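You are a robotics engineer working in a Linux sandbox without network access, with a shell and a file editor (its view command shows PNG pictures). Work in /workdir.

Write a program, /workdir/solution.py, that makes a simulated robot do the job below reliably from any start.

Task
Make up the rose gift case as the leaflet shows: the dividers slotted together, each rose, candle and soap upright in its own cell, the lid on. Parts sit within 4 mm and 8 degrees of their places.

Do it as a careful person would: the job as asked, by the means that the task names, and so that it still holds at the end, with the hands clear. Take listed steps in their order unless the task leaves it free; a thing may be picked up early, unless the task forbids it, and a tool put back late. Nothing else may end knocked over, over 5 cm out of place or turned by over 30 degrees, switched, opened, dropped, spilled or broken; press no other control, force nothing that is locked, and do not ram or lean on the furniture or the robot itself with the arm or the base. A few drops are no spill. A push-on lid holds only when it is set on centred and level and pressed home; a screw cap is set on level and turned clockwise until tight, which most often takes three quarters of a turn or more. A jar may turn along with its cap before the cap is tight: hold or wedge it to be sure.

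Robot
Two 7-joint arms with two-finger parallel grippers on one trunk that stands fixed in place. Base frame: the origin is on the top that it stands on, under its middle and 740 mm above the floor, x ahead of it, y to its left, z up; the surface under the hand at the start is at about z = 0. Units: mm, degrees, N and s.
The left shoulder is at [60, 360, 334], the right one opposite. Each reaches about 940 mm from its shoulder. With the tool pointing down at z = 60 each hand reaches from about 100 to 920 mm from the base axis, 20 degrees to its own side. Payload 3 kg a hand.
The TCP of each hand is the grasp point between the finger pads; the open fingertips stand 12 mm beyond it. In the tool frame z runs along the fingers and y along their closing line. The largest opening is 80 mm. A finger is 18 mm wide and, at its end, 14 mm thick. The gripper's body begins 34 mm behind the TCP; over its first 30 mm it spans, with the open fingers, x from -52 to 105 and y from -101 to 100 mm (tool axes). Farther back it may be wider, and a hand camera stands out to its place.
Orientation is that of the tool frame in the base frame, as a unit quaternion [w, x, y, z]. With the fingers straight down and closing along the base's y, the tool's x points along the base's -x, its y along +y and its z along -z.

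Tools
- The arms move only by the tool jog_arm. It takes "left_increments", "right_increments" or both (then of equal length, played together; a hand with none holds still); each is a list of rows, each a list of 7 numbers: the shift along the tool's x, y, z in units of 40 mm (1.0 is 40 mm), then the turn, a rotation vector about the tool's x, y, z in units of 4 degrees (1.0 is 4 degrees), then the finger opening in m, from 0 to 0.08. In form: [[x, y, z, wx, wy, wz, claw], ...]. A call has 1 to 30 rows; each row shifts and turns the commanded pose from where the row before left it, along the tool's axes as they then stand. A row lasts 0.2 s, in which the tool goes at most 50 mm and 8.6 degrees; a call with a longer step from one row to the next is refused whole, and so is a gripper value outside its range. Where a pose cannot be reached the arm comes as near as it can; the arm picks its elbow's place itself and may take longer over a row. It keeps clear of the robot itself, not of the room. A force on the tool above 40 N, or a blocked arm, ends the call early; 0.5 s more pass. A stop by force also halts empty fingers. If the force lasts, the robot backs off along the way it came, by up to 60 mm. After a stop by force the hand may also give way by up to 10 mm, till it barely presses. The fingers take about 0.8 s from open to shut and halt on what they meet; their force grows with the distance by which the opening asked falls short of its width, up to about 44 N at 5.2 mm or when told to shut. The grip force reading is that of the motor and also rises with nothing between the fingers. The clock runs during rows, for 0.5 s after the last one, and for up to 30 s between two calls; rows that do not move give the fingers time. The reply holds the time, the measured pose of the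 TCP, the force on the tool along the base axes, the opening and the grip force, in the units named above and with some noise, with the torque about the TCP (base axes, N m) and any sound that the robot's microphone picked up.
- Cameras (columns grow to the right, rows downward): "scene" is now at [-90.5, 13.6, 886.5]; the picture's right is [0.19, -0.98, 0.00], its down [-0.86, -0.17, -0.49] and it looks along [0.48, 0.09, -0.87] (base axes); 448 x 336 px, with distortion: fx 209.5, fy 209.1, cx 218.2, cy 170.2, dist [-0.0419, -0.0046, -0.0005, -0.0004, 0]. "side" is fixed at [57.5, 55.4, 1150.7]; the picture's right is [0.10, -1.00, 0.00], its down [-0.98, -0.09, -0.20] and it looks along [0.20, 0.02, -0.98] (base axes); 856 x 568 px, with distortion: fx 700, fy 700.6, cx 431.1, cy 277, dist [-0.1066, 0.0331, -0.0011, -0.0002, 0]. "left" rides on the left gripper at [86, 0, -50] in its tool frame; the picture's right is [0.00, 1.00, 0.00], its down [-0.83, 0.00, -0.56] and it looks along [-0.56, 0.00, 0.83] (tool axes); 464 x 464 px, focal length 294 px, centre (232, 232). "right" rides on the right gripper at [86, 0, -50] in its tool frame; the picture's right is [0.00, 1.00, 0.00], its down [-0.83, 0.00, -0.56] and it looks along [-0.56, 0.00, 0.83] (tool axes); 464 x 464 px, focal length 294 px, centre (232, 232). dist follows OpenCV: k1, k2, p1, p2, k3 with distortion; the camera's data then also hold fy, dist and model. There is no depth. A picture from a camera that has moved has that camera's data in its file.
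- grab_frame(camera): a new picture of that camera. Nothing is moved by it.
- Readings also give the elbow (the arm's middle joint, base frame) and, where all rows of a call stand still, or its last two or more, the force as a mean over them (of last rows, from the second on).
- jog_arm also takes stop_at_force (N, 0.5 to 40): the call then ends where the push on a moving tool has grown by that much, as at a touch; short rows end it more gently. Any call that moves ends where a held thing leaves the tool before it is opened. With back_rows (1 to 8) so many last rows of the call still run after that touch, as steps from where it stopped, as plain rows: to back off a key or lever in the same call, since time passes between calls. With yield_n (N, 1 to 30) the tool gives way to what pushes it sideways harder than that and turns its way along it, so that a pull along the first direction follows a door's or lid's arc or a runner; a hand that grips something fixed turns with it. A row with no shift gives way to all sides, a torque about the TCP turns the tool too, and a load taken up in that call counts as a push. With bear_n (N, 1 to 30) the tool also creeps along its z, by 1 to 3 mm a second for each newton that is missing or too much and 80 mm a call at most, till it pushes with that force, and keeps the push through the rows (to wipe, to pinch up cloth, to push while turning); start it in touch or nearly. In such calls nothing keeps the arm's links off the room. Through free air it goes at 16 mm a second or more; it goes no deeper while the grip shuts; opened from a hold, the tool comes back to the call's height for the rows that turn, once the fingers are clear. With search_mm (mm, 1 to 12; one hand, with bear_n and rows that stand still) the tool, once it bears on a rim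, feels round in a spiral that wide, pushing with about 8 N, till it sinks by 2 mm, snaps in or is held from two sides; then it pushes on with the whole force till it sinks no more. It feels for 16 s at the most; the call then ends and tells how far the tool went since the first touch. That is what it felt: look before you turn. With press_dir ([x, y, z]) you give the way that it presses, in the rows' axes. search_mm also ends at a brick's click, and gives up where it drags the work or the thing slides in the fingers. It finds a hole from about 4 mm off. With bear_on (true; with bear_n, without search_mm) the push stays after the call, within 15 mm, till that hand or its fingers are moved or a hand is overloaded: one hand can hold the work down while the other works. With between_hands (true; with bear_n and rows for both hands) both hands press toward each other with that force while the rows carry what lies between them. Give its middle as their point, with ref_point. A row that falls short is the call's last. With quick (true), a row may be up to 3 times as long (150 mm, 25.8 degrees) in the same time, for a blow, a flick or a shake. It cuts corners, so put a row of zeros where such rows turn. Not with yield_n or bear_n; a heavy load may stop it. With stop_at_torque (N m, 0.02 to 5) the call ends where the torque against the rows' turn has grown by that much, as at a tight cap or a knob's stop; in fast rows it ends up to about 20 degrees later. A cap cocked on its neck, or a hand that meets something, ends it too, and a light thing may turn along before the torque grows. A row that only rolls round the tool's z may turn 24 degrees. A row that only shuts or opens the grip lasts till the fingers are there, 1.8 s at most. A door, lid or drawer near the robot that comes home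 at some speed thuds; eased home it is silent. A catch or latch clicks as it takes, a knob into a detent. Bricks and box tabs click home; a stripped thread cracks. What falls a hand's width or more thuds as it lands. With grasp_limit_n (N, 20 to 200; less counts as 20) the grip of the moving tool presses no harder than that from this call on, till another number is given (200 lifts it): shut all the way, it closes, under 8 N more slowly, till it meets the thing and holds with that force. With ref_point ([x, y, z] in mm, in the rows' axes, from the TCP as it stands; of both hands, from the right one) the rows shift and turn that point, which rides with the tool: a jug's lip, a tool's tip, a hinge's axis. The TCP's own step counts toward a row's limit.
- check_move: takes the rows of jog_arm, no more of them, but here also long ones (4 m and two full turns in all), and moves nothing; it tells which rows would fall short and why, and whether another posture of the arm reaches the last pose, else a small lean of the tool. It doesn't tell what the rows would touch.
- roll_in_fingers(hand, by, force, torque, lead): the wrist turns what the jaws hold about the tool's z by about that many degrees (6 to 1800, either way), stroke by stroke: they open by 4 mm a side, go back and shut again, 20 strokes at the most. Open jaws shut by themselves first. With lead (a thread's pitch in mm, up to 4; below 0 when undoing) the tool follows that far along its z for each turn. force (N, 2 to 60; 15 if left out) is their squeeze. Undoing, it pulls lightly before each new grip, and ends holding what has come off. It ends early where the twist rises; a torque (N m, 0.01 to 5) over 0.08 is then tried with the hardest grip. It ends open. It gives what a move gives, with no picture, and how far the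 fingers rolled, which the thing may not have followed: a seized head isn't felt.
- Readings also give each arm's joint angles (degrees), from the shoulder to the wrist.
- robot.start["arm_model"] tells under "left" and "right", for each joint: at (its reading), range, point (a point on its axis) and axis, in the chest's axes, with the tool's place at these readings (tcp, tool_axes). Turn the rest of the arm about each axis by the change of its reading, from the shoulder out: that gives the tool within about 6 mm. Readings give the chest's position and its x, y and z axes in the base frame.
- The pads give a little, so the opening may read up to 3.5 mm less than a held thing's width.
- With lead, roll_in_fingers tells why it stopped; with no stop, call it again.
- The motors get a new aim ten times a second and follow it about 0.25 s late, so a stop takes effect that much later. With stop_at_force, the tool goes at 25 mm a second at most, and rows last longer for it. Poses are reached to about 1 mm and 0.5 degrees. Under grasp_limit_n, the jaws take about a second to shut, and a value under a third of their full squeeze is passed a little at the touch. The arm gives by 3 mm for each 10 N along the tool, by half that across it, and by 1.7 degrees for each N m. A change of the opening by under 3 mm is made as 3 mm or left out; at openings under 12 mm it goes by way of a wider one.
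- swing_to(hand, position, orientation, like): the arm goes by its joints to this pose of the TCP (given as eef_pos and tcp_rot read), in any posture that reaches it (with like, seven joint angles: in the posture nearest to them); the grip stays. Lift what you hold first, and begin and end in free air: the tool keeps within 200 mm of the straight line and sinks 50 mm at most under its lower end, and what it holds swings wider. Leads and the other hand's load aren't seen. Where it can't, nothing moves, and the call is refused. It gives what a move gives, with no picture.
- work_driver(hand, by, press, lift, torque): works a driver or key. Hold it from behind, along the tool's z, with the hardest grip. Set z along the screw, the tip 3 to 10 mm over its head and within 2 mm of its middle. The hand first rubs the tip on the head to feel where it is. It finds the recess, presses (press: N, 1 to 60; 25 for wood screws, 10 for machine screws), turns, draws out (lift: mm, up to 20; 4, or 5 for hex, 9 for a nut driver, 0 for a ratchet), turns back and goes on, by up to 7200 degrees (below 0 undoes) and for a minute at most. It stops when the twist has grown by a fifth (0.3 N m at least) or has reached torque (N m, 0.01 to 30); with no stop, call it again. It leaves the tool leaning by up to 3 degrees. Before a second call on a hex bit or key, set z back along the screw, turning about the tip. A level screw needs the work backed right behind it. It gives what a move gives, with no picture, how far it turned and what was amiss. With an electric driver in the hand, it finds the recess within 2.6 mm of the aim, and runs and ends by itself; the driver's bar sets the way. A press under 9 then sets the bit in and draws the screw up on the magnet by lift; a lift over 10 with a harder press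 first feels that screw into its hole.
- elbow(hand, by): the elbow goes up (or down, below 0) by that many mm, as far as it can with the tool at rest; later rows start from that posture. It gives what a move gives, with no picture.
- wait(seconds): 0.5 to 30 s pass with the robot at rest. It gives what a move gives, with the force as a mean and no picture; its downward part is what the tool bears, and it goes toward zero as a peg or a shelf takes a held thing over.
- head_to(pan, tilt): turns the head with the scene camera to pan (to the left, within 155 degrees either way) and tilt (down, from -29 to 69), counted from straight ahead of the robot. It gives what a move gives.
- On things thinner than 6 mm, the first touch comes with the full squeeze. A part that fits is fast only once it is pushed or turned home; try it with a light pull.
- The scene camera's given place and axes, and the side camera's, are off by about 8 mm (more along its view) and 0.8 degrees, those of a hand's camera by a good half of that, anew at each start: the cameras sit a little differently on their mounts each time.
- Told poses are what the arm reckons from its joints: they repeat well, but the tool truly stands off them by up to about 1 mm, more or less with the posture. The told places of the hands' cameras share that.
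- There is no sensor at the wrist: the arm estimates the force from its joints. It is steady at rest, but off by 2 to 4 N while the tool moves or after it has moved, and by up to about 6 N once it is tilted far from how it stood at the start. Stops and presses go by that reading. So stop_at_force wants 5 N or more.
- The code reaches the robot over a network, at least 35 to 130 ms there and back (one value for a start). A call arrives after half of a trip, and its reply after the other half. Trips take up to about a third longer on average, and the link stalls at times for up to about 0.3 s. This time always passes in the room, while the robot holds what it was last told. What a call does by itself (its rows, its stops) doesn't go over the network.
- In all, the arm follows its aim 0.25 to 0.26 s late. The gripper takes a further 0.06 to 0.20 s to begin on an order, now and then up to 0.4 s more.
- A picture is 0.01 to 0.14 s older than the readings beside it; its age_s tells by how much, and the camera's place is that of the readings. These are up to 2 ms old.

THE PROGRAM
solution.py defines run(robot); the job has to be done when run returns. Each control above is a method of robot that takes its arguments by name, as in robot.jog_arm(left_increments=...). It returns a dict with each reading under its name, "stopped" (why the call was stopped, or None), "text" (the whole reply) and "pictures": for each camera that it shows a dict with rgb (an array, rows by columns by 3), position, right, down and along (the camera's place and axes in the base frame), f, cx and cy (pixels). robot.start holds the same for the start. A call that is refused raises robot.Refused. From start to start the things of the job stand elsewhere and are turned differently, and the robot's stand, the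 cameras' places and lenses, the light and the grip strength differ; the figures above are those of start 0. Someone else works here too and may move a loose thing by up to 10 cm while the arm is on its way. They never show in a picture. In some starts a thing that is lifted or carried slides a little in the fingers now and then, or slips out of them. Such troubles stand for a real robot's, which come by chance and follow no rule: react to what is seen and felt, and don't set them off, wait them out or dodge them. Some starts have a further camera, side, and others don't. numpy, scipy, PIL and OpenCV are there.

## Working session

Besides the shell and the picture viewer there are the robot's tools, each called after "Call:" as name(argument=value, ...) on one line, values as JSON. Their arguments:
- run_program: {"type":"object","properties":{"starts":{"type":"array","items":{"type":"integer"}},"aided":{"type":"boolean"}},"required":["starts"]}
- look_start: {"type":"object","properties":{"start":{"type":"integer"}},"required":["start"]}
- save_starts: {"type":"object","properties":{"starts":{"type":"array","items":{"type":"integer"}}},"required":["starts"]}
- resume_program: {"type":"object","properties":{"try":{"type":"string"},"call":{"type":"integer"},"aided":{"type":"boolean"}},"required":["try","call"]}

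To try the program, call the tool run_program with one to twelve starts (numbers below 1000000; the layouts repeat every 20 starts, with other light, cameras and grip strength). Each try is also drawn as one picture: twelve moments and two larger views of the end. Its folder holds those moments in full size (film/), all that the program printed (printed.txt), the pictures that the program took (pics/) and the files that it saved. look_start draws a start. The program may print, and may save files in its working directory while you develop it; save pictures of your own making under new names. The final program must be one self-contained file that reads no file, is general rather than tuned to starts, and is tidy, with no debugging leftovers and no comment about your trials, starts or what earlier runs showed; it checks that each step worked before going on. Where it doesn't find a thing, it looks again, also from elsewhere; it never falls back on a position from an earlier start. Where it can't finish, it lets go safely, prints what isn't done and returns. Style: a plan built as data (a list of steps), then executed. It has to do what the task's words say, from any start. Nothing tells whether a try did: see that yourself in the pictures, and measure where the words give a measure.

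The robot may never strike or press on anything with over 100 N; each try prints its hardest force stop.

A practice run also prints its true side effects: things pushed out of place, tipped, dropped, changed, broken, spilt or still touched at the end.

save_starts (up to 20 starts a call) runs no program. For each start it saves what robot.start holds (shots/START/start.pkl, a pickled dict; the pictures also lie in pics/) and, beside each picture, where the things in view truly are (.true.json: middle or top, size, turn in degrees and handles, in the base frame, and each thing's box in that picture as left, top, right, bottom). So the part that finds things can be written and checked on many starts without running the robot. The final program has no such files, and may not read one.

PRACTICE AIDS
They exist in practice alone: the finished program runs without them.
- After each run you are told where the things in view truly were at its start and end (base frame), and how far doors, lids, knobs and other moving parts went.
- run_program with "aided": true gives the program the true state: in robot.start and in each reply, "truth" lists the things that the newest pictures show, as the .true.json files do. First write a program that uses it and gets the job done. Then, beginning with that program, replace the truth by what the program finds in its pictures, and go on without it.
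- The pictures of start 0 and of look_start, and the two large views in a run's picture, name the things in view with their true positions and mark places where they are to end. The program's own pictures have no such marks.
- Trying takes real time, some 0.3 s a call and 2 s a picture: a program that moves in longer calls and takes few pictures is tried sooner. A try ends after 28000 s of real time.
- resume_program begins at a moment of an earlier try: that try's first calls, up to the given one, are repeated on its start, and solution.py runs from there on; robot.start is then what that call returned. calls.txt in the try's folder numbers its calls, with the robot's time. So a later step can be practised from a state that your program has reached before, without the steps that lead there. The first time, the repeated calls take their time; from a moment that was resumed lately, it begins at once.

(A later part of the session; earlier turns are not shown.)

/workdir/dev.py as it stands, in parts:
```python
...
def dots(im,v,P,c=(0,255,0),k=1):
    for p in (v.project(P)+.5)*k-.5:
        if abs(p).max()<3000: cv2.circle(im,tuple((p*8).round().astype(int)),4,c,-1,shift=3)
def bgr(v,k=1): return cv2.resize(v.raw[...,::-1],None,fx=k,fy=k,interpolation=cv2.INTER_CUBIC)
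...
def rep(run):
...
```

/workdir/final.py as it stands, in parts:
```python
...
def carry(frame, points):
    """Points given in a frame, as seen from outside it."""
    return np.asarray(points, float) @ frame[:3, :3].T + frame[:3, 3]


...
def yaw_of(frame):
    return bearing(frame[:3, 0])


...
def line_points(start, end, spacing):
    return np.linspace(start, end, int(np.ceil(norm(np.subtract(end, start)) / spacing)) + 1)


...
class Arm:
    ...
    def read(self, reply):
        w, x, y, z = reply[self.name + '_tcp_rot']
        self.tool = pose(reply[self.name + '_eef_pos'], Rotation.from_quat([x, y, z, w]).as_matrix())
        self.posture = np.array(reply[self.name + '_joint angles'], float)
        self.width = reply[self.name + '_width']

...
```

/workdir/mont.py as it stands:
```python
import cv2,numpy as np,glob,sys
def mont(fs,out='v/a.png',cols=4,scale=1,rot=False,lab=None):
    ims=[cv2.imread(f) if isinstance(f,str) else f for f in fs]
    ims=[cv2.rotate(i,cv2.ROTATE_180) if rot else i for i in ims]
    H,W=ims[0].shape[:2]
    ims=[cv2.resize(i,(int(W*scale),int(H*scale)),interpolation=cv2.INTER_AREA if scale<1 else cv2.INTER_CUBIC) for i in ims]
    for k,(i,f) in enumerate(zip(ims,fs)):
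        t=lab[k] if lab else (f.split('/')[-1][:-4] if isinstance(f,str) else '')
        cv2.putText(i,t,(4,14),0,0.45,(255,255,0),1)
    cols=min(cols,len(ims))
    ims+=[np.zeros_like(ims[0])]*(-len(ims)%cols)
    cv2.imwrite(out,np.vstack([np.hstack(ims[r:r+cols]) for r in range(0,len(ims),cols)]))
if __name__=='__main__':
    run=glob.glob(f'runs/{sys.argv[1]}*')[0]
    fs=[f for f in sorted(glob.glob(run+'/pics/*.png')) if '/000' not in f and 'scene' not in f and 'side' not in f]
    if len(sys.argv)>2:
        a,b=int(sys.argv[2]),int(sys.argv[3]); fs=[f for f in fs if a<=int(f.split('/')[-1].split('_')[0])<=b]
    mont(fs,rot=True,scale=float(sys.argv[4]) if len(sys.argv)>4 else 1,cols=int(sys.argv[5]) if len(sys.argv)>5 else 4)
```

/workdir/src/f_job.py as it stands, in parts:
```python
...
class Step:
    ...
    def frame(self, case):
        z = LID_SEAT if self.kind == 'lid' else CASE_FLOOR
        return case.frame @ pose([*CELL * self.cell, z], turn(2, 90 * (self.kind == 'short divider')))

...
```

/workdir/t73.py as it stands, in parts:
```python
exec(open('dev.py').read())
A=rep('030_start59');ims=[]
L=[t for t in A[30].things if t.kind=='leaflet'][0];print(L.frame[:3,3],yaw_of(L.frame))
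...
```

```bash
cd /workdir; cat src/f_job.py | sed -n 1,420p
```

```text
# ---------------------------------------------------------------- the plan

@dataclass(frozen=True)
class Step:
    """One part and its place in the case, in cells from the middle."""
    kind: str
    cell: tuple = (0, 0)

    def __str__(self):
        return self.kind if self.kind == 'lid' else f'{self.kind} at {self.cell}'

    def frame(self, case):
        z = LID_SEAT if self.kind == 'lid' else CASE_FLOOR
        return case.frame @ pose([*CELL * self.cell, z], turn(2, 90 * (self.kind == 'short divider')))

    def tool(self, case, hold, spin):
        """Where a hand lets go of the part; its fingers stay over the dividers."""
        lift = max(ROUND_GRIP - hold[2, 3], 0) if self.kind in PROFILES else 0
        return self.frame(case) @ pose(lift * UP, turn(2, spin)) @ hold


LID_SEAT = 12.0
PLAN = [
    Step('long divider', (0, 0.5)), Step('long divider', (0, -0.5)),
    Step('short divider', (0.5, 0)), Step('short divider', (-0.5, 0)),
    Step('candle', (1, 0)), Step('candle', (-1, 0)),
    Step('soap', (0, 1)), Step('soap', (0, -1)),
    Step('white rose', (0, 0)),
    Step('red rose', (1, 1)), Step('red rose', (1, -1)), Step('red rose', (-1, 1)), Step('red rose', (-1, -1)),
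    Step('lid'),
]
TRIES_A_STEP = 20


# ---------------------------------------------------------------- ways to hold the parts

@dataclass(frozen=True)
class Handling:
    opening: float  # of the fingers on their way to the part
    force: float  # of the grip
    widths: tuple  # between which the fingers stand when they hold it
    slack: float = 0.0  # by how much it may be measured off its place


HANDLING = {**dict.fromkeys(DIVIDERS, Handling(12, 200, (0.8, 4.5), 3.2)),
            **dict.fromkeys(PROFILES, Handling(53, 20, (26, 46), 2.5)),
            'soap': Handling(56, 20, (26, 46), 2.5), 'lid': Handling(44, 200, (15, 25), 4.5),
            'fallen divider': Handling(20, 200, (0.8, 4.5)), 'flat divider': Handling(38, 20, (21, 28))}
ROUND_GRIP = CASE_TOP + 1.5 + FINGERTIP - CASE_FLOOR  # the height of the grip at which the fingers clear the dividers
APPROACH = 60.0  # how far over its place a part is carried, or the hand looks before it picks
CLEAR = 42.0  # how far over its place a part still touches nothing


def is_lying(thing):
    return thing.kind in PROFILES and tilt_of(thing.frame) > 35


def is_flat(thing):
    return thing.kind in DIVIDERS and abs(thing.frame[2, 1]) > 0.82


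def handling_of(thing):
    if thing.fallen and thing.kind in DIVIDERS:
        return HANDLING['flat divider' if is_flat(thing) else 'fallen divider']
    return HANDLING[thing.kind]


def over(tool):
    """The way straight down to a pose."""
    return [shifted(tool, APPROACH * UP), tool]


def toward(tool):
    """The way along the fingers to a pose."""
    return [shifted(tool, -APPROACH * unit(tool[:3, 2] - 0.5 * UP)), tool]


def fits_between_fingers(thing, hold):
    points = carry(inverse(hold), surface_points(thing.kind))
    return box_gaps(finger_boxes(handling_of(thing).opening), points).min() > 2


def divider_holds(thing):
    """Holds between a divider's slots and above its holders: best deep, near its middle, with an end in sight."""
    offsets = (18, 45, 60, 72) if thing.kind == 'long divider' else (12, 45, 55, 66)
    stands = [(8 * rank, offset, pitch) for (rank, offset), pitch in product(enumerate(offsets), (0, 12, -12, 24))]
    stands += [(32, -offset, pitch) for offset, pitch in product((offsets[0], offsets[-1] + 9), (24, 34, 45, 54))]
    below = np.vstack([surface_points('holder'), sheet_points((100, 7), 4, 7)])
    for (cost, offset, pitch), depth, flip in product(stands, (19, 14, 10), (0, 180)):
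        height = DIVIDER_HEIGHT - depth + FINGERTIP * np.cos(np.radians(pitch))
        hold = pose(rot=turn(2, flip)) @ pose((-offset, 0, height), pointing_down(0, pitch))
        if box_gaps(finger_boxes(0), carry(inverse(hold), below)).min() > 1:
            yield 1.5 * depth - cost - 0.4 * abs(pitch), hold


def fallen_divider_holds(thing):
    """Holds on a divider by its edges if it lies flat, else by its faces; the fingers may come askew to it."""
    roll = bearing((thing.frame[2, 2], -thing.frame[2, 1]))
    if is_flat(thing):
        side, near, depths = 90 * np.sign(roll), DIVIDER_THICKNESS / 2, (-2,)
    else:
        side, near, depths = 180 * round(roll / 180), DIVIDER_HEIGHT / 2, (16, 10)
    for offset, flip, share, depth in product(range(-72, 73, 12), (0, 180), (0, 0.5, 1), depths):
        askew = share * (roll - side)
        hold = (pose(middle_of(thing.kind), turn(0, side))
                @ pose((near - depth / 2) * UP, turn(0, askew) @ turn(2, flip))
                @ pose((-offset, 0, FINGERTIP - depth / 2), pointing_down(0)))
        if fits_between_fingers(thing, hold):
            yield 1.5 * depth - 0.7 * abs(askew) - 0.15 * abs(offset - 58), hold


def upright_holds(thing):
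    """Holds on a round part from its top; on the short soap with its bevel, deeper where there is room."""
    for roll, pitch, deeper in product(range(0, 360, 15), (0, 10, -10), (0, 5.5) if thing.kind == 'soap' else (0,)):
        height = ROUND_GRIP + 0.15 * abs(pitch) - deeper
        yield 8 * deeper - abs(pitch), pose(height * UP, pointing_down(roll, pitch))


def lying_holds(thing):
    """Holds on a lying round part with the fingers level: best deep and leaning toward its top, else from above."""
    upward = thing.frame[2, :3]
    for pitch, flip, rise in product(range(-70, 75, 5), (0, 180), (0, 10, 17)):
        hold = pose(28 * UP + rise * upward, pointing_down(bearing(-upward) + flip, pitch))
        if (thing.frame @ hold)[2, 2] < -0.5:
            yield -0.5 * abs(pitch - 45) - 2 * rise, hold
    for score, hold in overhead_holds(thing):
        yield score - 80, hold


def overhead_holds(thing):
    """Holds from above on a round part however it lies: across its widest part, or by its ends if they are flat.

    They are best deep, and leaning if it is upside down."""
    tapered, axis = 'rose' in thing.kind, thing.frame[:3, 2]
    middle = carry(thing.frame, (ROSE_SHOULDER if tapered and abs(axis[2]) < 0.5 else WAIST) * UP)
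    rises = (8, 14, np.clip(CASE_FLOOR + ROUND_GRIP - middle[2], 17, 23))
    for roll, pitch, rise in product(range(0, 360, 10), (0, 45, -45) if axis[2] < -0.5 else (0,), rises):
        hold = inverse(thing.frame) @ pose(middle + rise * UP, pointing_down(bearing(axis) + roll, pitch))
        endwise = abs(hold[2, 1])
        if (endwise < 0.2 or endwise > 0.97 and not tapered) and fits_between_fingers(thing, hold):
            yield 0.3 * abs(pitch) - rise - 60 * endwise * (1 - endwise), hold


def lid_holds(thing):
    for roll in range(0, 360, 45):
        yield 0, pose((LID_TOP + 2.5 + FINGERTIP) * UP, pointing_down(roll))


def picks_of(thing):
    if thing.kind in DIVIDERS:
        holds = fallen_divider_holds if thing.fallen else divider_holds
    elif thing.kind == 'lid':
        holds = lid_holds
    elif thing.fallen or tilt_of(thing.frame) > 125:
        holds = overhead_holds
    else:
        holds = lying_holds if is_lying(thing) else upright_holds
    return [Option(score, toward(thing.frame @ hold), thing, hold) for score, hold in holds(thing)]


def drags_of(thing, clutter):
    """Ways for shut fingers to draw a divider along the ground, scored by the room on the way and at its end."""
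    points = thing.points()
    walls = cKDTree(clutter.points[clutter.points[:, 2] > points[:, 2].min() + 4, :2])
    for along, way in product(range(-70, 71, 35), circle_points(1, 0, 12)):
        spot = thing.middle() + along * thing.frame[:3, 0] + 4 * way
        near = norm((points - spot)[:, :2]) < 22
        gaps = np.array([walls.query((points + step * way)[:, :2])[0] for step in (10, 30, 55)])
        score = min(gaps[-1, near].min(), 30) + 4 * min(gaps.min(), 6) - 0.2 * abs(spot[0] + 55 * way[0] - 380)
        for roll in range(0, 360, 90):
            tool = pose((*spot[:2], points[near, 2].max() + FINGERTIP + 3), pointing_down(yaw_of(thing.frame) + roll))
            yield Option(score, over(tool) + [shifted(tool, 55 * way)])


def squared(hold, kind):
    """A hold as it is once the fingers have shut and drawn the part to their middle."""
    if kind in DIVIDERS:
        closing = hold[:3, 1]
        nearest = np.sign(closing) * (np.arange(3) == np.abs(closing).argmax())
        hold = pose(hold[:3, 3], Rotation.align_vectors([nearest], [closing])[0].as_matrix() @ hold[:3, :3])
    return hold @ pose((0, (middle_of(kind) - hold[:3, 3]) @ hold[:3, 1], 0))


def resting(kind, hold, tilt):
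    """The pose over a spot of a held part that stands upright there, lies on its side (90) or is upside down (180)."""
    upward = -hold[:3, 2] if kind in PROFILES else (0, np.copysign(1, -hold[1, 2]))
    frame = about(middle_of(kind), pose(rot=turn(0, tilt) @ turn(2, 90 - bearing(upward))))
    tips = carry(frame @ hold, FINGERTIP * UP)[2] - 5
    return shifted(frame, -min(carry(frame, surface_points(kind))[:, 2].min(), tips) * UP)


def offset_from(place, thing):
    """How far the worst point of a thing is from where it belongs."""
    kind = thing.kind
    points = (edge_marks(DIVIDERS[kind])[[0, -1], :3] if kind in DIVIDERS
              else corners(LID_SIDES, LID_TOP) if kind == 'lid' else [(0, 0, 30)])
    return cKDTree(carry(place, points)).query(carry(thing.frame, points))[0].max()


# ---------------------------------------------------------------- doing it

class Job:
    def __init__(self, robot):
        self.robot = robot
        self.arms = [Arm(robot, name) for name in ('right', 'left')]
        self.scene = Scene()
        self.arm = self.arms[0]  # the one that works; the other one rests
        self.held, self.hold = None, None  # the thing in its hand, and the tool's pose in that thing's frame
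        self.done = set()  # the steps whose parts have been seen at their places
        self.doubted = set()  # the kinds of which something has been dropped or was not as it seemed
        self.failures = 0  # since the last step was done
        self.random = np.random.default_rng(0)

    def jitter(self, size=None):
        """Noise for choices, growing with the failures, so that what fails is not repeated just as it was."""
        return self.random.normal(0, min(self.failures, 4), size)

    # ---- the two arms

    def other(self, arm):
        return self.arms[arm is self.arms[0]]

    def use(self, arm):
        """Makes one arm the working one, with the other out of its way."""
        if arm is not self.arm:
            self.rest(self.other(arm))
            self.arm = arm
        return arm

    def rest(self, arm):
        other, rot = self.other(arm), pointing_down(arm.side * 20)
        arm.neighbour = other.body()
        try:
            arm.reach_any([Option(0, [pose((x, arm.side * 470, 560), rot)]) for x in (400, 440)], self.scene.clutter())
        finally:
            other.neighbour = arm.body()

    def looker(self, point):
        """The arm that is best placed to look at a point."""
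        return self.use(min(self.arms, key=lambda arm: abs(norm((point - arm.chain.shoulder)[:2]) - 470)
                            - 130 * (arm is self.arm) + 30 * self.jitter()))

    # ---- finding things

    def prepare(self):
        scene, surveys = self.scene, []
        for arm in self.arms:
            arm.move(shifted(arm.aim, [min(0, 520 - arm.aim[0, 3]), 0, max(0, 330 - arm.aim[2, 3])]), speed=200)
            self.other(arm).neighbour = arm.body()
        for arm in self.arms[::-1]:
            surveys.append(scene.survey(self.use(arm)))
            scene.calibrate(arm, surveys[-1])
            scene.note_ground(surveys[-1])
        scene.note_room()
        scene.note_leaflet(sum(surveys, []))
        for views in surveys:
            scene.update(views)
        LOG(scene.room[:, 1], [(thing.kind, *thing.middle().round().tolist(), round(tilt_of(thing.frame))) for thing in scene.things])

    def is_missing(self, kind):
        return len(self.scene.all(kind)) < sum(step.kind == kind for step in PLAN)

    def search(self, kind):
        """Looks for a missing thing: where it last was, in the case, and all over the table; returns if it is found."""
        scene, looks = self.scene, []
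        if kind in scene.last_seen:
            spot = scene.last_seen[kind] + 12 * self.jitter(3) * (1, 1, 0)
            looks += [lambda: scene.look_for_divider(self.looker(spot), kind, spot)] * (kind in DIVIDERS)
            looks += [lambda: scene.look_around(self.looker(spot), spot)]
            looks += [lambda: scene.look_in_case(self.looker(scene.one('case').middle()), kind)] * (kind in PROFILES)
        for arm in (self.arm, self.other(self.arm)):
            looks += [lambda arm=arm: scene.update(scene.survey(self.use(arm), self.random.uniform(330, 420)))]
        for look in looks:
            self.tries(f'looking for a {kind}', look)
            if not self.is_missing(kind):
                return True
        return False

    def find(self, kind):
        """The loose things of a kind that are best taken next, where a new look shows them."""
        scene = self.scene

        def urgency(thing):
            return int(tilt_of(thing.frame) > 11) + is_lying(thing)

        if not scene.loose(kind):
            raise Trouble(f'no {kind} is to be seen')
        first = min(reversed(scene.loose(kind)), key=lambda thing: urgency(thing) + 0.3 * self.jitter())
        spot = first.middle() + (40 * (kind in DIVIDERS), 0, LID_TOP * (kind == 'lid'))
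        seen = scene.look_around(self.looker(spot), spot, yaw_of(first.frame) if kind in DIVIDERS else None)
        things = sorted([thing for thing in seen if thing.kind == kind], key=urgency)
        LOG('found', [(thing.kind, *thing.middle().round().tolist(), round(tilt_of(thing.frame))) for thing in seen])
        if not things:
            scene.forget(first)
            raise Trouble(f'the {kind} is not where it was')
        if kind in PROFILES and (tilt_of(things[0].frame) > 11 or kind in self.doubted):
            scene.look_closely(self.arm, things[0])
            LOG('closely', things[0].middle(), tilt_of(things[0].frame), things[0].frame[:3, 2])
            return things[:1]
        return [thing for thing in things if urgency(thing) == urgency(things[0])]

    # ---- picking up

    def choose(self, things, places, without=()):
        """Pairs of an arm and a pick from which one of `places(arm, hold)` can be reached, the best first."""
        scene, fitting, ranked = self.scene, [], []
        for thing in things:
            picks = [replace(pick, score=pick.score + 2 * self.jitter()) for pick in picks_of(thing)]
            opening = handling_of(thing).opening
            if thing.fallen and thing.kind in PROFILES:
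                picks = scene.clutter(thing, *without, *scene.all('case', *DIVIDERS)).let_through(picks, opening, 2.5)
            gap = 0.5 if thing.fallen or thing.step else 2.0
            fitting += scene.clutter(thing, *without).let_through(picks, opening, gap)
        clutter = scene.clutter(*without)
        for arm in self.arms:
            fitting.sort(key=lambda pick: 0.06 * abs(arm.swerve(pick.way[1])) - pick.score)
            enough, liking = len(ranked) + 3, 6 * (arm is self.arm) + 4 * self.jitter()
            for pick in arm.rank(fitting, clutter, count=20):
                onward = arm.rank_onward(pick.posture, places(arm, pick.hold), clutter)
                if onward:
                    ranked.append((pick.score + 0.5 * onward[0].score + liking, arm, pick))
                if len(ranked) == enough:
                    break
        LOG('choose', len(fitting), [(a.name[0], round(s)) for s, a, _ in ranked])
        return [(arm, pick) for _, arm, pick in top_rated(ranked)]

    def take(self, things, places):
        """Picks one of some things up; returns False if neither hand can get at any of them."""
        for arm, pick in self.choose(things, places):
            thing = pick.thing
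            LOG('hold', arm.name, thing.kind, thing.middle(), pick.hold[:3, 3], tilt_of(pick.hold), yaw_of(pick.hold), pick.posture)
            self.use(arm).grip(handling_of(thing).opening)
            if not arm.reach(pick.way, self.scene.clutter()):
                continue
            if not (thing.fallen or thing.step or self.scene.confirm(thing, arm.look())):
                self.scene.forget(thing)
                self.doubted.add(thing.kind)
                raise Trouble(f'the {thing.kind} is not where it was')
            way = toward(thing.frame @ pick.hold)
            if arm.can_move(*way):
                self.scene.forget(thing)
                self.done.discard(thing.step)
                self.grasp(thing, way)
                return True
        return False

    def grasp(self, thing, way):
        """Goes in along a way, shuts the fingers on a thing and lifts it."""
        arm, handling = self.arm, handling_of(thing)
        arm.move(between(*way, 0.05))
        if arm.feel(way[1][:3, 3] - arm.aim[:3, 3], 10, speed=25) > 3:
            arm.move(way[0])
            raise Trouble(f'the fingers met something on their way to the {thing.kind}')
        if is_flat(thing):
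            arm.feel(FINGERTIP * arm.tool[:3, 2], 6, speed=8)
        elif thing.fallen and is_lying(thing):
            arm.feel(-3.5 * UP, 6, speed=8)
        else:
            arm.settle(way[1], 0.8)
        arm.grip(0, grasp_limit_n=handling.force)
        LOG('gripped', arm.width)
        if not self.grips(arm, thing):
            arm.grip(handling.opening)
            arm.move(way[0])
            raise Trouble(f'the fingers did not shut on the {thing.kind}')
        if thing.kind in DIVIDERS and not thing.fallen and thing.frame[2, 3] > MAT_TOP / 2:
            self.scene.things.append(Thing('holder', thing.frame))
        self.note_hold(thing, squared(inverse(thing.frame) @ arm.tool, thing.kind))
        arm.move(shifted(arm.aim, 12 * UP), speed=40)
        arm.move(shifted(arm.aim, 50 * UP))
        self.check_grip()

    @staticmethod
    def grips(arm, thing):
        least, most = handling_of(thing).widths
        return least < arm.width < most

    def check_grip(self):
        if not self.grips(self.arm, self.held):
            raise Lost(f'the {self.held.kind} has slipped out')

    def note_hold(self, thing, hold):
        self.held, self.hold = thing, hold
        self.arm.load = boxes_around(carry(inverse(hold), surface_points(thing.kind))) if thing else NO_BOXES

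    def in_hand(self):
        """The held thing where it now is."""
        return Thing(self.held.kind, self.arm.tool @ inverse(self.hold))

    # ---- putting down

    def places(self, step):
        """A function that gives the ways to set a part, held somehow, at its place in the case."""
        scene = self.scene
        case, clutter = scene.one('case'), scene.clutter(*scene.all(*DIVIDERS) * (step.kind in PROFILES))

        def ways(arm, hold):
            spins = (0, 180)
            if step.kind in PROFILES:
                spins = [side * bearing(CELL) + flip - bearing(-hold[:3, 0]) for side in (1, -1) for flip in spins]
            options = [Option(0, over(step.tool(case, hold, spin)), spin=spin) for spin in spins]
            return clutter.let_through(options, HANDLING[step.kind].opening, 0.5)

        return ways

    def spare_places(self, thing, tilts=(0,), away_from=NO_POINTS):
        """As `places`, but for a free spot and for each of some tilts in turn; see `resting`."""
        frames, rooms = self.scene.free_places(thing, away_from)
        spins = pose(rot=turn(2, np.arange(0, 360, 45 if thing.kind in PROFILES else 180)))
        clutter = self.scene.clutter(thing)
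        noise = self.random.normal(0, 2.5, len(frames)) + 2 * self.jitter(len(frames))
        nearness = -0.03 * norm(frames[:, :3, 3] - thing.middle())

        def ways(arm, hold):
            options = []
            for tilt in tilts:
                scores = nearness + (0.15 if tilt else 0.03) * rooms - tilt
                tools = frames[:, None] @ (spins @ resting(thing.kind, hold, tilt) @ hold)
```

```bash
cd /workdir; cat src/f_job.py | sed -n 421,720p; cat src/c_parts.py; grep -n "def spot_leaflet" -A32 src/d_vision.py; cat src/z_dev.py
```

```text
                spans = norm((tools @ (0, 0, -WRIST_TO_TCP, 1))[..., :2] - arm.chain.shoulder[:2])
                costs = 0.04 * np.abs(spans - 480) + 0.3 * (spans - 700).clip(0) - (scores + noise)[:, None]
                options += [Option(scores[k], over(tools[k, spin]))
                            for k, spin in zip(*np.unravel_index(np.argsort(costs, None)[:160], costs.shape))]
            return clutter.let_through(options, handling_of(thing).opening + 8, 4)

        return ways

    def carry_to(self, places):
        arm, clutter = self.arm, self.scene.clutter()
        option = arm.reach_any(arm.rank_onward(arm.posture, places(arm, self.hold), clutter, count=6), clutter)
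        self.check_grip()
        return option

    def release(self, wider=0.0):
        arm, thing, opening = self.arm, self.in_hand(), handling_of(self.held).opening + wider
        thing.fallen = thing.kind in DIVIDERS and tilt_of(thing.frame) > 30
        self.scene.things.append(thing)
        self.note_hold(None, None)
        arm.grip(opening)
        arm.move(toward(arm.aim)[0], speed=80)
        return thing

    def put_down(self, places):
        """Sets the held thing down at a free spot."""
        arm, tool = self.arm, self.carry_to(places).way[1]
        LOG('put down at', tool[:3, 3], tilt_of(tool))
        SNAP(arm, 'put down')
        arm.move(shifted(tool, 16 * UP), speed=70)
        arm.feel(-46 * UP, 8, speed=12)
        self.release(wider=8)

    def empty_hand(self):
        if self.held:
            self.put_down(self.spare_places(self.held, (0, *self.tilts_for(self.held))))

    def let_go(self):
        """Lowers the held thing where it is until it rests on something, and opens the hand."""
        if self.held:
            self.arm.feel(-self.arm.tool[2, 3] * UP, 8)
            self.release()

    # ---- clearing up what lies or has fallen

    @staticmethod
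    def tilts_for(thing):
        """The ways other than upright that a thing may be put down without being the worse for it."""
        return [tilt for tilt in (90, 180) if tilt < tilt_of(thing.frame) + 55]

    def clear_up(self, things):
        """Brings one of some things a stage nearer to standing upright on a free spot."""
        first, tilts = things[0], self.tilts_for(things[0])
        if not (self.set_aside(things) or self.turn_over(first) or self.make_room(things)
                or any(self.set_aside([first], [tilt]) for tilt in tilts) or self.make_room([first], tilts)
                or first.kind in DIVIDERS and first.fallen and self.drag(first)):
            if first.fallen:
                self.scene.forget(first)
            raise Trouble(f'neither hand can get at the {first.kind}')

    def set_aside(self, things, tilts=(0,), away_from=NO_POINTS):
        """Sets the first of some things that a hand can get at on a free spot; returns whether it did."""
        for thing in things:
            places = self.spare_places(thing, tilts, away_from)
            if self.take([thing], places):
                self.put_down(places)
                return True
        return False

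    def make_room(self, things, tilts=(0,), depth=1):
        """Moves what is most in the way of the best pick on a clear table, or in its way; returns whether it did."""
        others = [thing for thing in self.scene.all('lid', *PROFILES)
                  if thing not in things and (things[0].fallen or not thing.step)]
        for _, pick in self.choose(things, self.spare_places(things[0], tilts), others)[:1]:
            tool, boxes = pick.way[1], np.vstack([HAND_BOXES, finger_boxes(handling_of(pick.thing).opening)])
            gaps = {thing: box_gaps(boxes, carry(inverse(tool), thing.points())).min() for thing in others}
            near = sorted([thing for thing in others if gaps[thing] < 60], key=gaps.get)
            for thing in filter(is_lying, near[:2]):
                self.scene.look_closely(self.looker(thing.middle()), thing)
            return (self.set_aside(near, (0,), np.vstack([carry(tool, box_corners(boxes)), pick.thing.points()]))
                    or any(self.make_room([thing], depth=depth - 1) for thing in near[:2 * depth]))
        return False

    def drag(self, thing):
        """Presses on a divider that the fingers cannot get around and draws it into the open; returns if it did."""
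        clutter = self.scene.clutter(thing)
        options = clutter.let_through([replace(option, score=option.score + 2 * self.jitter())
                                       for option in drags_of(thing, clutter)], 0, 1)
        for arm in (self.arm, self.other(self.arm)):
            for option in arm.rank(options, clutter, count=3):
                _, start, end = option.way
                self.use(arm).grip(0)
                if arm.reach(option.way, self.scene.clutter()):
                    self.scene.forget(thing)
                    arm.move(shifted(start, 8 * UP), speed=60)
                    arm.feel(-25 * UP, 6, speed=10)
                    arm.jog(arm.rows([shifted(arm.aim, (end - start)[:3, 3])], speed=25), bear_n=7)
                    arm.aim = arm.tool
                    arm.move(over(arm.aim)[0])
                    return True
        return False

    def offers(self, arm, hold):
        """The ways to hold a divider out by one end so that the other hand can take the other end from its top."""
        taker, options, clutter = self.other(arm), [], self.scene.clutter()
        outward = hold[0, 3] * np.sign(hold[0, 0])
        grip = pose(rot=turn(2, 180 * (hold[0, 3] < 0))) @ pose((min(outward - 120, -58), 0, 22), pointing_down(0))
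        for x, lean, yaw in product((380, 450), (45, 90), (0, 180)) if outward > 44 else ():
            tool = pose((x, 0, 300), turn(0, -taker.side * lean) @ pointing_down(yaw))
            for score, _ in taker.stances([tool @ pose(-APPROACH * UP), tool], clutter)[:1]:
                options.append(Option(score, [tool @ inverse(grip) @ hold], hold=grip))
        return best_first(option for option in options if option.way[0][2, 2] < 0.1)

    def turn_over(self, thing):
        """Stands a divider that is flat or upside down on a free spot, by way of both hands; returns whether it did."""
        if not (thing.kind in DIVIDERS and tilt_of(thing.frame) > 50 and self.take([thing], self.offers)):
            return False
        giver, taker, grip = self.arm, self.other(self.arm), self.carry_to(self.offers).hold
        offered, upright = self.in_hand(), Thing(thing.kind, pose(thing.middle() * (1, 1, 0)))
        way, clutter = [offered.frame @ grip @ pose(-APPROACH * UP), offered.frame @ grip], self.scene.clutter()
        taker.neighbour = giver.body()
        taker.grip(HANDLING['fallen divider'].opening)
        try:
            taker.reach_any([Option(0, way)], Clutter(np.vstack([clutter.points, offered.points()]), clutter.room))
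            taker.move(way[1], speed=25, stop_at_force=8)
            SNAP(taker, 'hand over')
            taker.grip(0, grasp_limit_n=handling_of(upright).force)
            if not self.grips(taker, upright):
                raise Trouble(f'the fingers did not shut on the {thing.kind}')
            self.note_hold(None, None)
            self.arm = taker
            self.note_hold(upright, grip)
        finally:
            idle = self.other(self.arm)
            idle.grip(idle.width + 16)
            idle.move(idle.aim @ pose(-APPROACH * UP), speed=80)
            self.rest(idle)
        self.empty_hand()
        self.rest(taker)
        return True

    # ---- setting a part in the case

    def measure_hold(self):
        """Takes a picture of the held thing and notes how it sits in the fingers; returns the picture."""
        arm, kind = self.arm, self.held.kind
        view = arm.look()
        if kind not in DIVIDERS:
            return view
        for lift in (28, 28, 0):
            self.note_hold(self.held, pose((0, -side_shift(view, kind, self.in_hand().frame), 0)) @ self.hold)
            shift = near_end_shift(view, kind, self.in_hand().frame, 18)
            LOG('shift', shift)
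            if shift is not None and (abs(shift) < 4 or abs(self.hold[0, 3]) < 30):
                self.note_hold(self.held, pose((-shift, 0, 0)) @ self.hold)
                return view
            if lift:
                arm.move(shifted(arm.aim, lift * UP))
                view = arm.look()
        if shift is None:
            return view
        raise Trouble(f'the {kind} does not sit well in the fingers')

    def hover_over(self, step):
        """Brings the held thing over its place and measures both anew; returns the tool's pose at that place."""
        scene, arm = self.scene, self.arm
        for _ in range(3):
            spin = self.carry_to(self.places(step)).spin
            if scene.track_case([self.measure_hold()], [] if step.kind == 'lid' else self.in_hand().solids()):
                return step.tool(scene.one('case'), self.hold, spin)
            arm.move(shifted(arm.aim, 60 * UP))
            scene.find_case(arm)
        raise Trouble('the case does not stay in sight')

    def set_in(self, step):
        """Lowers the held thing onto its place and lets go of it. A divider that sticks is felt into its grooves."""
        arm, tool = self.arm, self.hover_over(step)
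        for nudge in (0, 1.5, -1.5) if step.kind in DIVIDERS else (0,):
            above = shifted(tool, CLEAR * UP + nudge * self.in_hand().frame[:3, 0])
            arm.move(above, speed=60)
            arm.settle(above)
            arm.feel(-(CLEAR + 4 * (step.kind == 'lid')) * UP, 8, speed=15)
            LOG('lowered', arm.tool[:3, 3] - tool[:3, 3])
            if step.kind in DIVIDERS and arm.tool[2, 3] - tool[2, 3] > 6:
                arm.feel_around(3, 8)
                LOG('felt around', arm.tool[:3, 3] - tool[:3, 3])
            self.check_grip()
            if arm.tool[2, 3] - tool[2, 3] < 11:
                self.release().step = step
                return
        raise Trouble(f'the {step.kind} does not go in')

    def placed(self, step):
        return next((thing for thing in self.scene.things if thing.step == step), None)

    def check(self, step, leeway=0.0):
        """Measures a part that was set in the case; unless it is at its place, it has to come out again."""
        scene, thing = self.scene, self.placed(step)
        self.done.discard(step)
        spot = [*CELL * step.cell, LID_SEAT + LID_TOP if step.kind == 'lid' else CASE_TOP]
        arm = self.looker(thing.middle()) if self.failures else self.arm
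        views = scene.inspect(arm, spot, *((145, 0) if step.kind in PROFILES else (220, 140)))
        place = step.frame(scene.one('case'))
        frame = scene.measure_placed(step.kind, place, views)
        if frame is None:
            scene.forget(thing)
            raise Trouble(f'the {step.kind} is not to be seen at its place')
        thing.frame = frame
        LOG('offset', offset_from(place, thing))
        if offset_from(place, thing) > HANDLING[step.kind].slack + leeway:
            thing.step, thing.fallen = None, True
            raise Trouble(f'the {step.kind} is off its place')
        self.done.add(step)

    # ---- the steps

    def attempt(self, step):
        """Works toward a step: does it, or clears away one thing that keeps it from being done."""
        self.empty_hand()
        if self.scene.fallen():
            return self.clear_up(self.scene.fallen()[:1])
        if any(self.search(kind) for kind in {*self.scene.last_seen, 'lid', step.kind} if self.is_missing(kind)):
            for thing in self.scene.fallen():
                if thing.kind == step.kind in DIVIDERS and offset_from(step.frame(self.scene.one('case')), thing) < 7:
                    thing.step, thing.fallen = step, False  # it has dropped into its grooves
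            return
        if not self.placed(step):
            for earlier in PLAN:
                if step.kind == 'lid' and earlier.kind in PROFILES and self.scene.one('lid'):
                    self.check(earlier, leeway=0.7)
            things = self.find(step.kind)
            if things[0].fallen or is_lying(things[0]) or not self.take(things, self.places(step)):
                return self.clear_up(things)
            self.set_in(step)
        self.check(step)
        self.failures = 0

    def recover(self, trouble):
        """Notes if the held thing is gone, and takes the hand up out of whatever went wrong."""
        arm = self.arm
        self.failures += 1
        if self.held and (isinstance(trouble, Lost) or not self.grips(arm, self.held)):
            self.doubted.add(self.held.kind)
            self.scene.forget(self.in_hand())
            self.note_hold(None, None)
        if arm.tool[2, 3] < 130:
            arm.move(shifted(arm.aim, min(130 - arm.tool[2, 3], 70) * UP), speed=60)

    def tries(self, what, action, *arguments):
        """Does something and returns whether it went through; if not, says why and backs out of it."""
        try:
            action(*arguments)
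            return True
        except Exception as trouble:
            print(f'{what}: {trouble}')
            LOG('TROUBLE', trouble, '' if isinstance(trouble, Trouble) else traceback.format_exc())
            with suppress(Trouble, self.robot.Refused):
                self.recover(trouble)
            return False

    def to_do(self):
        return [step for step in PLAN if step not in self.done]

    def work(self):
        if not any(self.tries('first look', self.prepare) for _ in range(3)):
            return
        tries = dict.fromkeys(PLAN, 0)
        while self.to_do() and tries[self.to_do()[0]] < TRIES_A_STEP:
            step = self.to_do()[0]
            tries[step] += 1
            LOG('=====', step)
            self.tries(step, self.attempt, step)

    def finish(self):
        """Leaves the hands empty and clear of the work."""
        if not self.tries('putting down', self.empty_hand):
            self.tries('letting go', self.let_go)
        self.tries('going to rest', self.rest, self.arm)


def run(robot):
    job = Job(robot)
    job.work()
    job.finish()
    print('Not done: ' + ', '.join(map(str, job.to_do())) if job.to_do() else 'The gift case is made up.')


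# ---------------------------------------------------------------- the parts
# Each part's frame stands in the middle of its foot, with x along its length.

MAT_TOP = 8.0
CASE_INSIDE, CASE_RIM, CASE_FOOT = (90.0, 81.0), (97.2, 88.2), (104.0, 95.0)
CASE_TOP, CASE_FLOOR = 31.0, 5.5
CELL = np.array([61.0, 55.0])
DIVIDERS = {'long divider': 93.0, 'short divider': 84.0}  # half lengths
DIVIDER_HEIGHT, DIVIDER_THICKNESS = 26.0, 3.0
DIVIDER_END = np.array([(-1.3, 0), (0, 3), (0, 23), (-1.3, 26)])  # the corners of an end, along and up
HOLDER_PLACE = 55.0  # a loose divider stands in two blocks, this far from its middle
LID_SIDES, LID_FRAME, LID_TOP = (103.0, 94.0), (101.7, 92.7), 57.0
KNOB_RADIUS, KNOB_TOP = 11.0, 80.0
LEAFLET_HALF, LEAFLET_TOP, LEAFLET_LEAN = 210.0, 265.0, 0.55
ROSE = [(0, 13.3), (11, 15.5), (22, 18.5), (30, 19.6), (36, 19.2), (40.5, 17.4), (43, 14)]
ROSE_SHOULDER = 33.0
PROFILES = {  # heights and radii of the round parts
    'red rose': np.array(ROSE), 'white rose': np.array(ROSE), 'candle': np.array([(0, 18.2), (38.5, 19.3)]),
    'soap': np.array([(0, 17.9), (2.4, 20.1), (31.7, 20.7), (36.4, 17.6)])}
WAIST = 20.0  # about half the height of each of them


def ground_near(z):
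    """The height of a mat or of the table, whichever a foot that is seen at some height stands on."""
    return MAT_TOP if z > 4.5 else 0.0


def circle_points(radius, z, count):
    return carry(pose(z * UP), turn(2, np.arange(count) * 360 / count)[:, :, 0] * radius)


def middle_of(kind):
    return UP * (WAIST if kind in PROFILES else DIVIDER_HEIGHT / 2 if kind in DIVIDERS else 0)


def surface_points(kind):
    """Points that cover a part closely enough for no finger to fit between them."""
    if kind in PROFILES:
        heights, radii = PROFILES[kind].T
        rings = [circle_points(np.interp(z, heights, radii), z, 14) for z in np.linspace(0, heights[-1], 6)]
        return np.vstack(rings + [circle_points(7, z, 4) for z in heights[[0, -1]]])
    if kind in DIVIDERS:
        return np.vstack([ring_points((DIVIDERS[kind], DIVIDER_THICKNESS / 2), z, 7)
                          for z in np.linspace(0, DIVIDER_HEIGHT, 3)])
    if kind == 'holder':
        return np.vstack([sheet_points((12, 7), 9, 5) + (x, 0, 0) for x in (-HOLDER_PLACE, HOLDER_PLACE)])
    if kind == 'case':
        return np.vstack([ring_points(CASE_INSIDE, CASE_TOP, 7), ring_points(CASE_RIM, CASE_TOP, 7),
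                          ring_points(CASE_FOOT, 14, 7), sheet_points(CASE_INSIDE, CASE_FLOOR, 12)])
    if kind == 'lid':
        return np.vstack([sheet_points(LID_SIDES, LID_TOP, 11), circle_points(KNOB_RADIUS, KNOB_TOP, 8)]
                         + [ring_points(LID_SIDES, z, 11) for z in np.linspace(0, LID_TOP, 6)])
    return np.vstack([line_points((z * LEAFLET_LEAN, -LEAFLET_HALF, z), (z * LEAFLET_LEAN, LEAFLET_HALF, z), 13)
                      for z in np.linspace(0, LEAFLET_TOP, 24)])


@dataclass(eq=False)
class Thing:
    kind: str
    frame: np.ndarray
    step: object = None  # the step for which it was set in the case
    fallen: bool = False  # whether it is where it has to be cleared away from

    def middle(self):
        return carry(self.frame, middle_of(self.kind))

    def points(self):
        return carry(self.frame, surface_points(self.kind))

    def solids(self):
        """Convex pieces, each given by points, that cover the thing."""
        if self.kind != 'case':
            return [self.points()]
        rings = [corners(CASE_INSIDE, CASE_FLOOR), corners(CASE_INSIDE, CASE_TOP), corners(CASE_RIM, CASE_TOP),
                 corners(CASE_FOOT, 14), corners(CASE_FOOT, 0)]
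        return [carry(self.frame, np.vstack([ring[[k - 1, k]] for ring in rings])) for k in range(4)]
319:def spot_leaflet(views):
320-    """Where the leaflet's foot is, by its edge against the table."""
321-    chart = Chart(4.0, high=(760.0, 800.0))
322-    paper, seen = chart.lay(views, lambda view: view.mask('white', 'wax', 'slate'), 0)
323-    paper = (paper - 0.5) * seen
324-    sheet = sheet_points((12, LEAFLET_HALF - 4), 0, 4)
325-    beside = np.vstack([sheet_points((12, 10), 0, 4) + (16, side * (LEAFLET_HALF + 22), 0) for side in (1, -1)])
326-
327-    def rate(rot):
328-        return (chart.mean_over(paper, (sheet + (14, 0, 0)) @ rot.T) - 0.2 * chart.mean_over(paper, beside @ rot.T)
329-                - chart.mean_over(paper, (sheet * (0.5, 1, 1) - (8, 0, 0)) @ rot.T))
330-
331-    return chart.best_places(rate, np.arange(-20, 21, 2))[0]
332-
333-
334-def spot_lid(views, z):
335-    """Where the lid about is, by its gold frame and knob, if it stands at that height."""
336-    chart = Chart(3.0)
337-    ridges, _ = chart.lay(views, lambda view: cv2.blur(view.gold, (3, 3)) - cv2.blur(view.gold, (15, 15)), z + LID_TOP)
338-    gold, _ = chart.lay(views, lambda view: view.mask('gold'), z + KNOB_TOP - 5)
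339-    knob = chart.mean_over(gold, sheet_points((6, 6), 0, 3))
340-    frame = ring_points(LID_FRAME, 0, 2)
341-    rating, place = chart.best_places(lambda rot: chart.mean_over(ridges.clip(-10, 20), frame @ rot.T) / 15 + knob,
342-                                      np.arange(0, 180, 3))[0]
343-    return rating, shifted(place, z * UP)
344-
345-
346-def fit_lid(views, heights, tilts):
347-    """The frame of the lid, if some pictures show it near one of some heights and tilts; else None."""
348-    guesses = []
349-    for rating, rough in (spot_lid(views, z) for z in heights):
350-        if rating > 0.9 and all(view.shows(rough[:3, 3])[0] for view in views[:2]):
351-            guesses += [frame @ about(LID_TOP * UP, small_pose([0, 0, 0, *tilt, 0]))

import pickle, time, traceback, base64, zlib
np.set_printoptions(linewidth=250, suppress=True, precision=1)
_LOG = open('log.txt', 'w'); _DATA = []; _STATES = []; _STATE = dict(n=0, truth=None, t=0, call=0)
def LOG(*a):
    print(*[round(float(x), 2) if isinstance(x, (float, np.floating)) else x for x in a], file=_LOG, flush=True)
def SNAP(arm, tag):
    _STATE['tag'] = tag; return arm.look()
class Spy:
    def __init__(s, r): s._r = r; s.start = r.start; s.Refused = r.Refused
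    def __getattr__(s, n):
        f = getattr(s._r, n)
        def g(**k):
            try: o = f(**k)
            except Exception as e:
                LOG('  ##', n, 'REFUSED', e); raise
            _STATE['call'] += 1
            h = k.get('hand') or ('left' if 'left_increments' in k else 'right')
            if o.get('truth'): _STATE['truth'] = o['truth']
            if n == 'check_move':
                if 'short' in o['text']: LOG('  ##', n, o['text'][:150])
            elif n not in ('grab_frame', 'wait'):
                LOG('  ##', _STATE['call'], n[:5], h[0], o['time_s'], np.array(o[h + '_eef_pos']), np.round(o[h + '_joint angles']).astype(int), len(k.get(h + '_increments', [])), 'F', np.array(o[h + '_force']), 'w', o[h + '_width'], o['stopped'] or '', o['text'][o['text'].find('sound'):][:60] if 'sound' in o['text'] else '')
            return o
        return g
def _plain(t): return (t.kind, t.frame.copy(), t.step and (t.step.kind, t.step.cell), t.fallen)
_look = Arm.look
def look(self):
    _STATE['truth'] = None
    v = _look(self); tag = _STATE.pop('tag', None) or '/'.join(f.name for f in traceback.extract_stack()[-7:-1] if f.name not in ('run', 'views_of', 'go_look', '<listcomp>', 'tries', 'work', 'attempt_'))
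    job = _STATE['job']; v.number = len(_DATA)
    _DATA.append(dict(tag=tag, hand=self.name, pic=v.picture, tool=v.tool, width=v.width, lens=self.lens.copy(), cast=self.cast.copy(), truth=_STATE['truth'],
                      things=[_plain(t) for t in job.scene.things], held=job.held and (job.held.kind, job.hold.copy())))
    LOG('  pic', v.number, tag)
    return v
Arm.look = look
_vinit = View.__init__
def vinit(self, picture, arm): self.picture = picture; _vinit(self, picture, arm)
View.__init__ = vinit
_ARM = ('neighbour', 'load', 'lens', 'cast', 'aim', 'opening', 'tool', 'posture', 'width')
def _dump(job):
    s = job.scene
    return dict(call=_STATE['call'], pic=len(_DATA), things=[_plain(t) for t in s.things], room=s.room.copy(), mat=s.mat.astype('f2'), wood=s.wood.astype('f2'),
                arms=[{k: np.copy(getattr(a, k)) for k in _ARM} for a in job.arms], arm=job.arms.index(job.arm), last_seen=dict(s.last_seen), done=[(t.kind, t.cell) for t in job.done], dropped=set(job.doubted), failures=job.failures,
                held=job.held and _plain(job.held), hold=job.hold, start={k: v for k, v in job.robot.start.items() if k not in ('pictures', 'truth', 'text')})
def _restore(job, d):
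    s = job.scene; mk = lambda t: Thing(t[0], t[1], t[2] and Step(*t[2]), *t[3:])
    s.things = [mk(t) for t in d['things']]; s.room = d['room']; s.mat = d['mat'].astype('f4'); s.wood = d['wood'].astype('f4')
    for a, e in zip(job.arms, d['arms']):
        for k in _ARM: setattr(a, k, e[k] if e[k].ndim else float(e[k]))
    job.arm = job.arms[d['arm']]; s.last_seen = d.get('last_seen', {}); job.done = {Step(*t) for t in d['done']} if 'done' in d else {t.step for t in s.things if t.step}; job.doubted = d.get('dropped', set()); job.failures = d.get('failures', 0); job.held = d['held'] and mk(d['held']); job.hold = d['hold']
def MARK(job, tag=''):
    _STATES.append(_dump(job)); LOG('  state', len(_STATES) - 1, 'call', _STATE['call'], tag)
_attempt = Job.attempt
def attempt_(self, step): MARK(self); return _attempt(self, step)
Job.attempt = attempt_
RESUME = None
_jinit = Job.__init__
def jinit(self, robot):
    _STATE['job'] = self
    if RESUME:
        d = pickle.loads(zlib.decompress(base64.b64decode(RESUME))); robot.start = d['start']; _STATE['call'] = d['call']
    _jinit(self, robot)
    if RESUME: _restore(self, d); self.prepare = lambda: None
Job.__init__ = jinit
MAIN = run
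def run(robot):
    t0 = time.process_time(); spy = Spy(robot)
    try: MAIN(spy)
    except BaseException:
        LOG(traceback.format_exc()); print(traceback.format_exc()[-600:])
    finally:
        LOG('cpu', time.process_time() - t0)
        for d in _DATA:
            p = dict(d['pic']); p['rgb'] = cv2.imencode('.png', np.asarray(p['rgb']))[1]; d['pic'] = p
        pickle.dump(dict(data=_DATA, states=_STATES, start={k: v for k, v in spy.start.items() if k != 'pictures'}), open('data.pkl', 'wb'))
```

```bash
cd /workdir; cat > t74.py <<'E'
exec(open('dev.py').read())
A=rep('030_start59');ims=[]
L=[t for t in A[30].things if t.kind=='leaflet'][0];print(L.frame[:3,3],yaw_of(L.frame))
for k in range(18,30):
    v=A[k];im=bgr(v);dots(im,v,carry(L.frame,line_points((0,-210,0),(0,210,0),10)));cv2.putText(im,str(k),(5,30),0,1,(0,0,255),2);ims.append(cv2.resize(im,(400,400)))
cv2.imwrite('v/b.png',np.vstack([np.hstack(ims[i:i+4]) for i in range(0,len(ims),4)]))
fs=sorted(glob.glob('runs/030_start59/film/*.png'))
ims=[cv2.imread(f) for f in fs[3:6]];print(ims[0].shape)
cv2.imwrite('v/a.png',np.hstack(ims))
E
python3 t74.py
```

```text
[534.  56.   0.] 0.0
(400, 640, 3)
```

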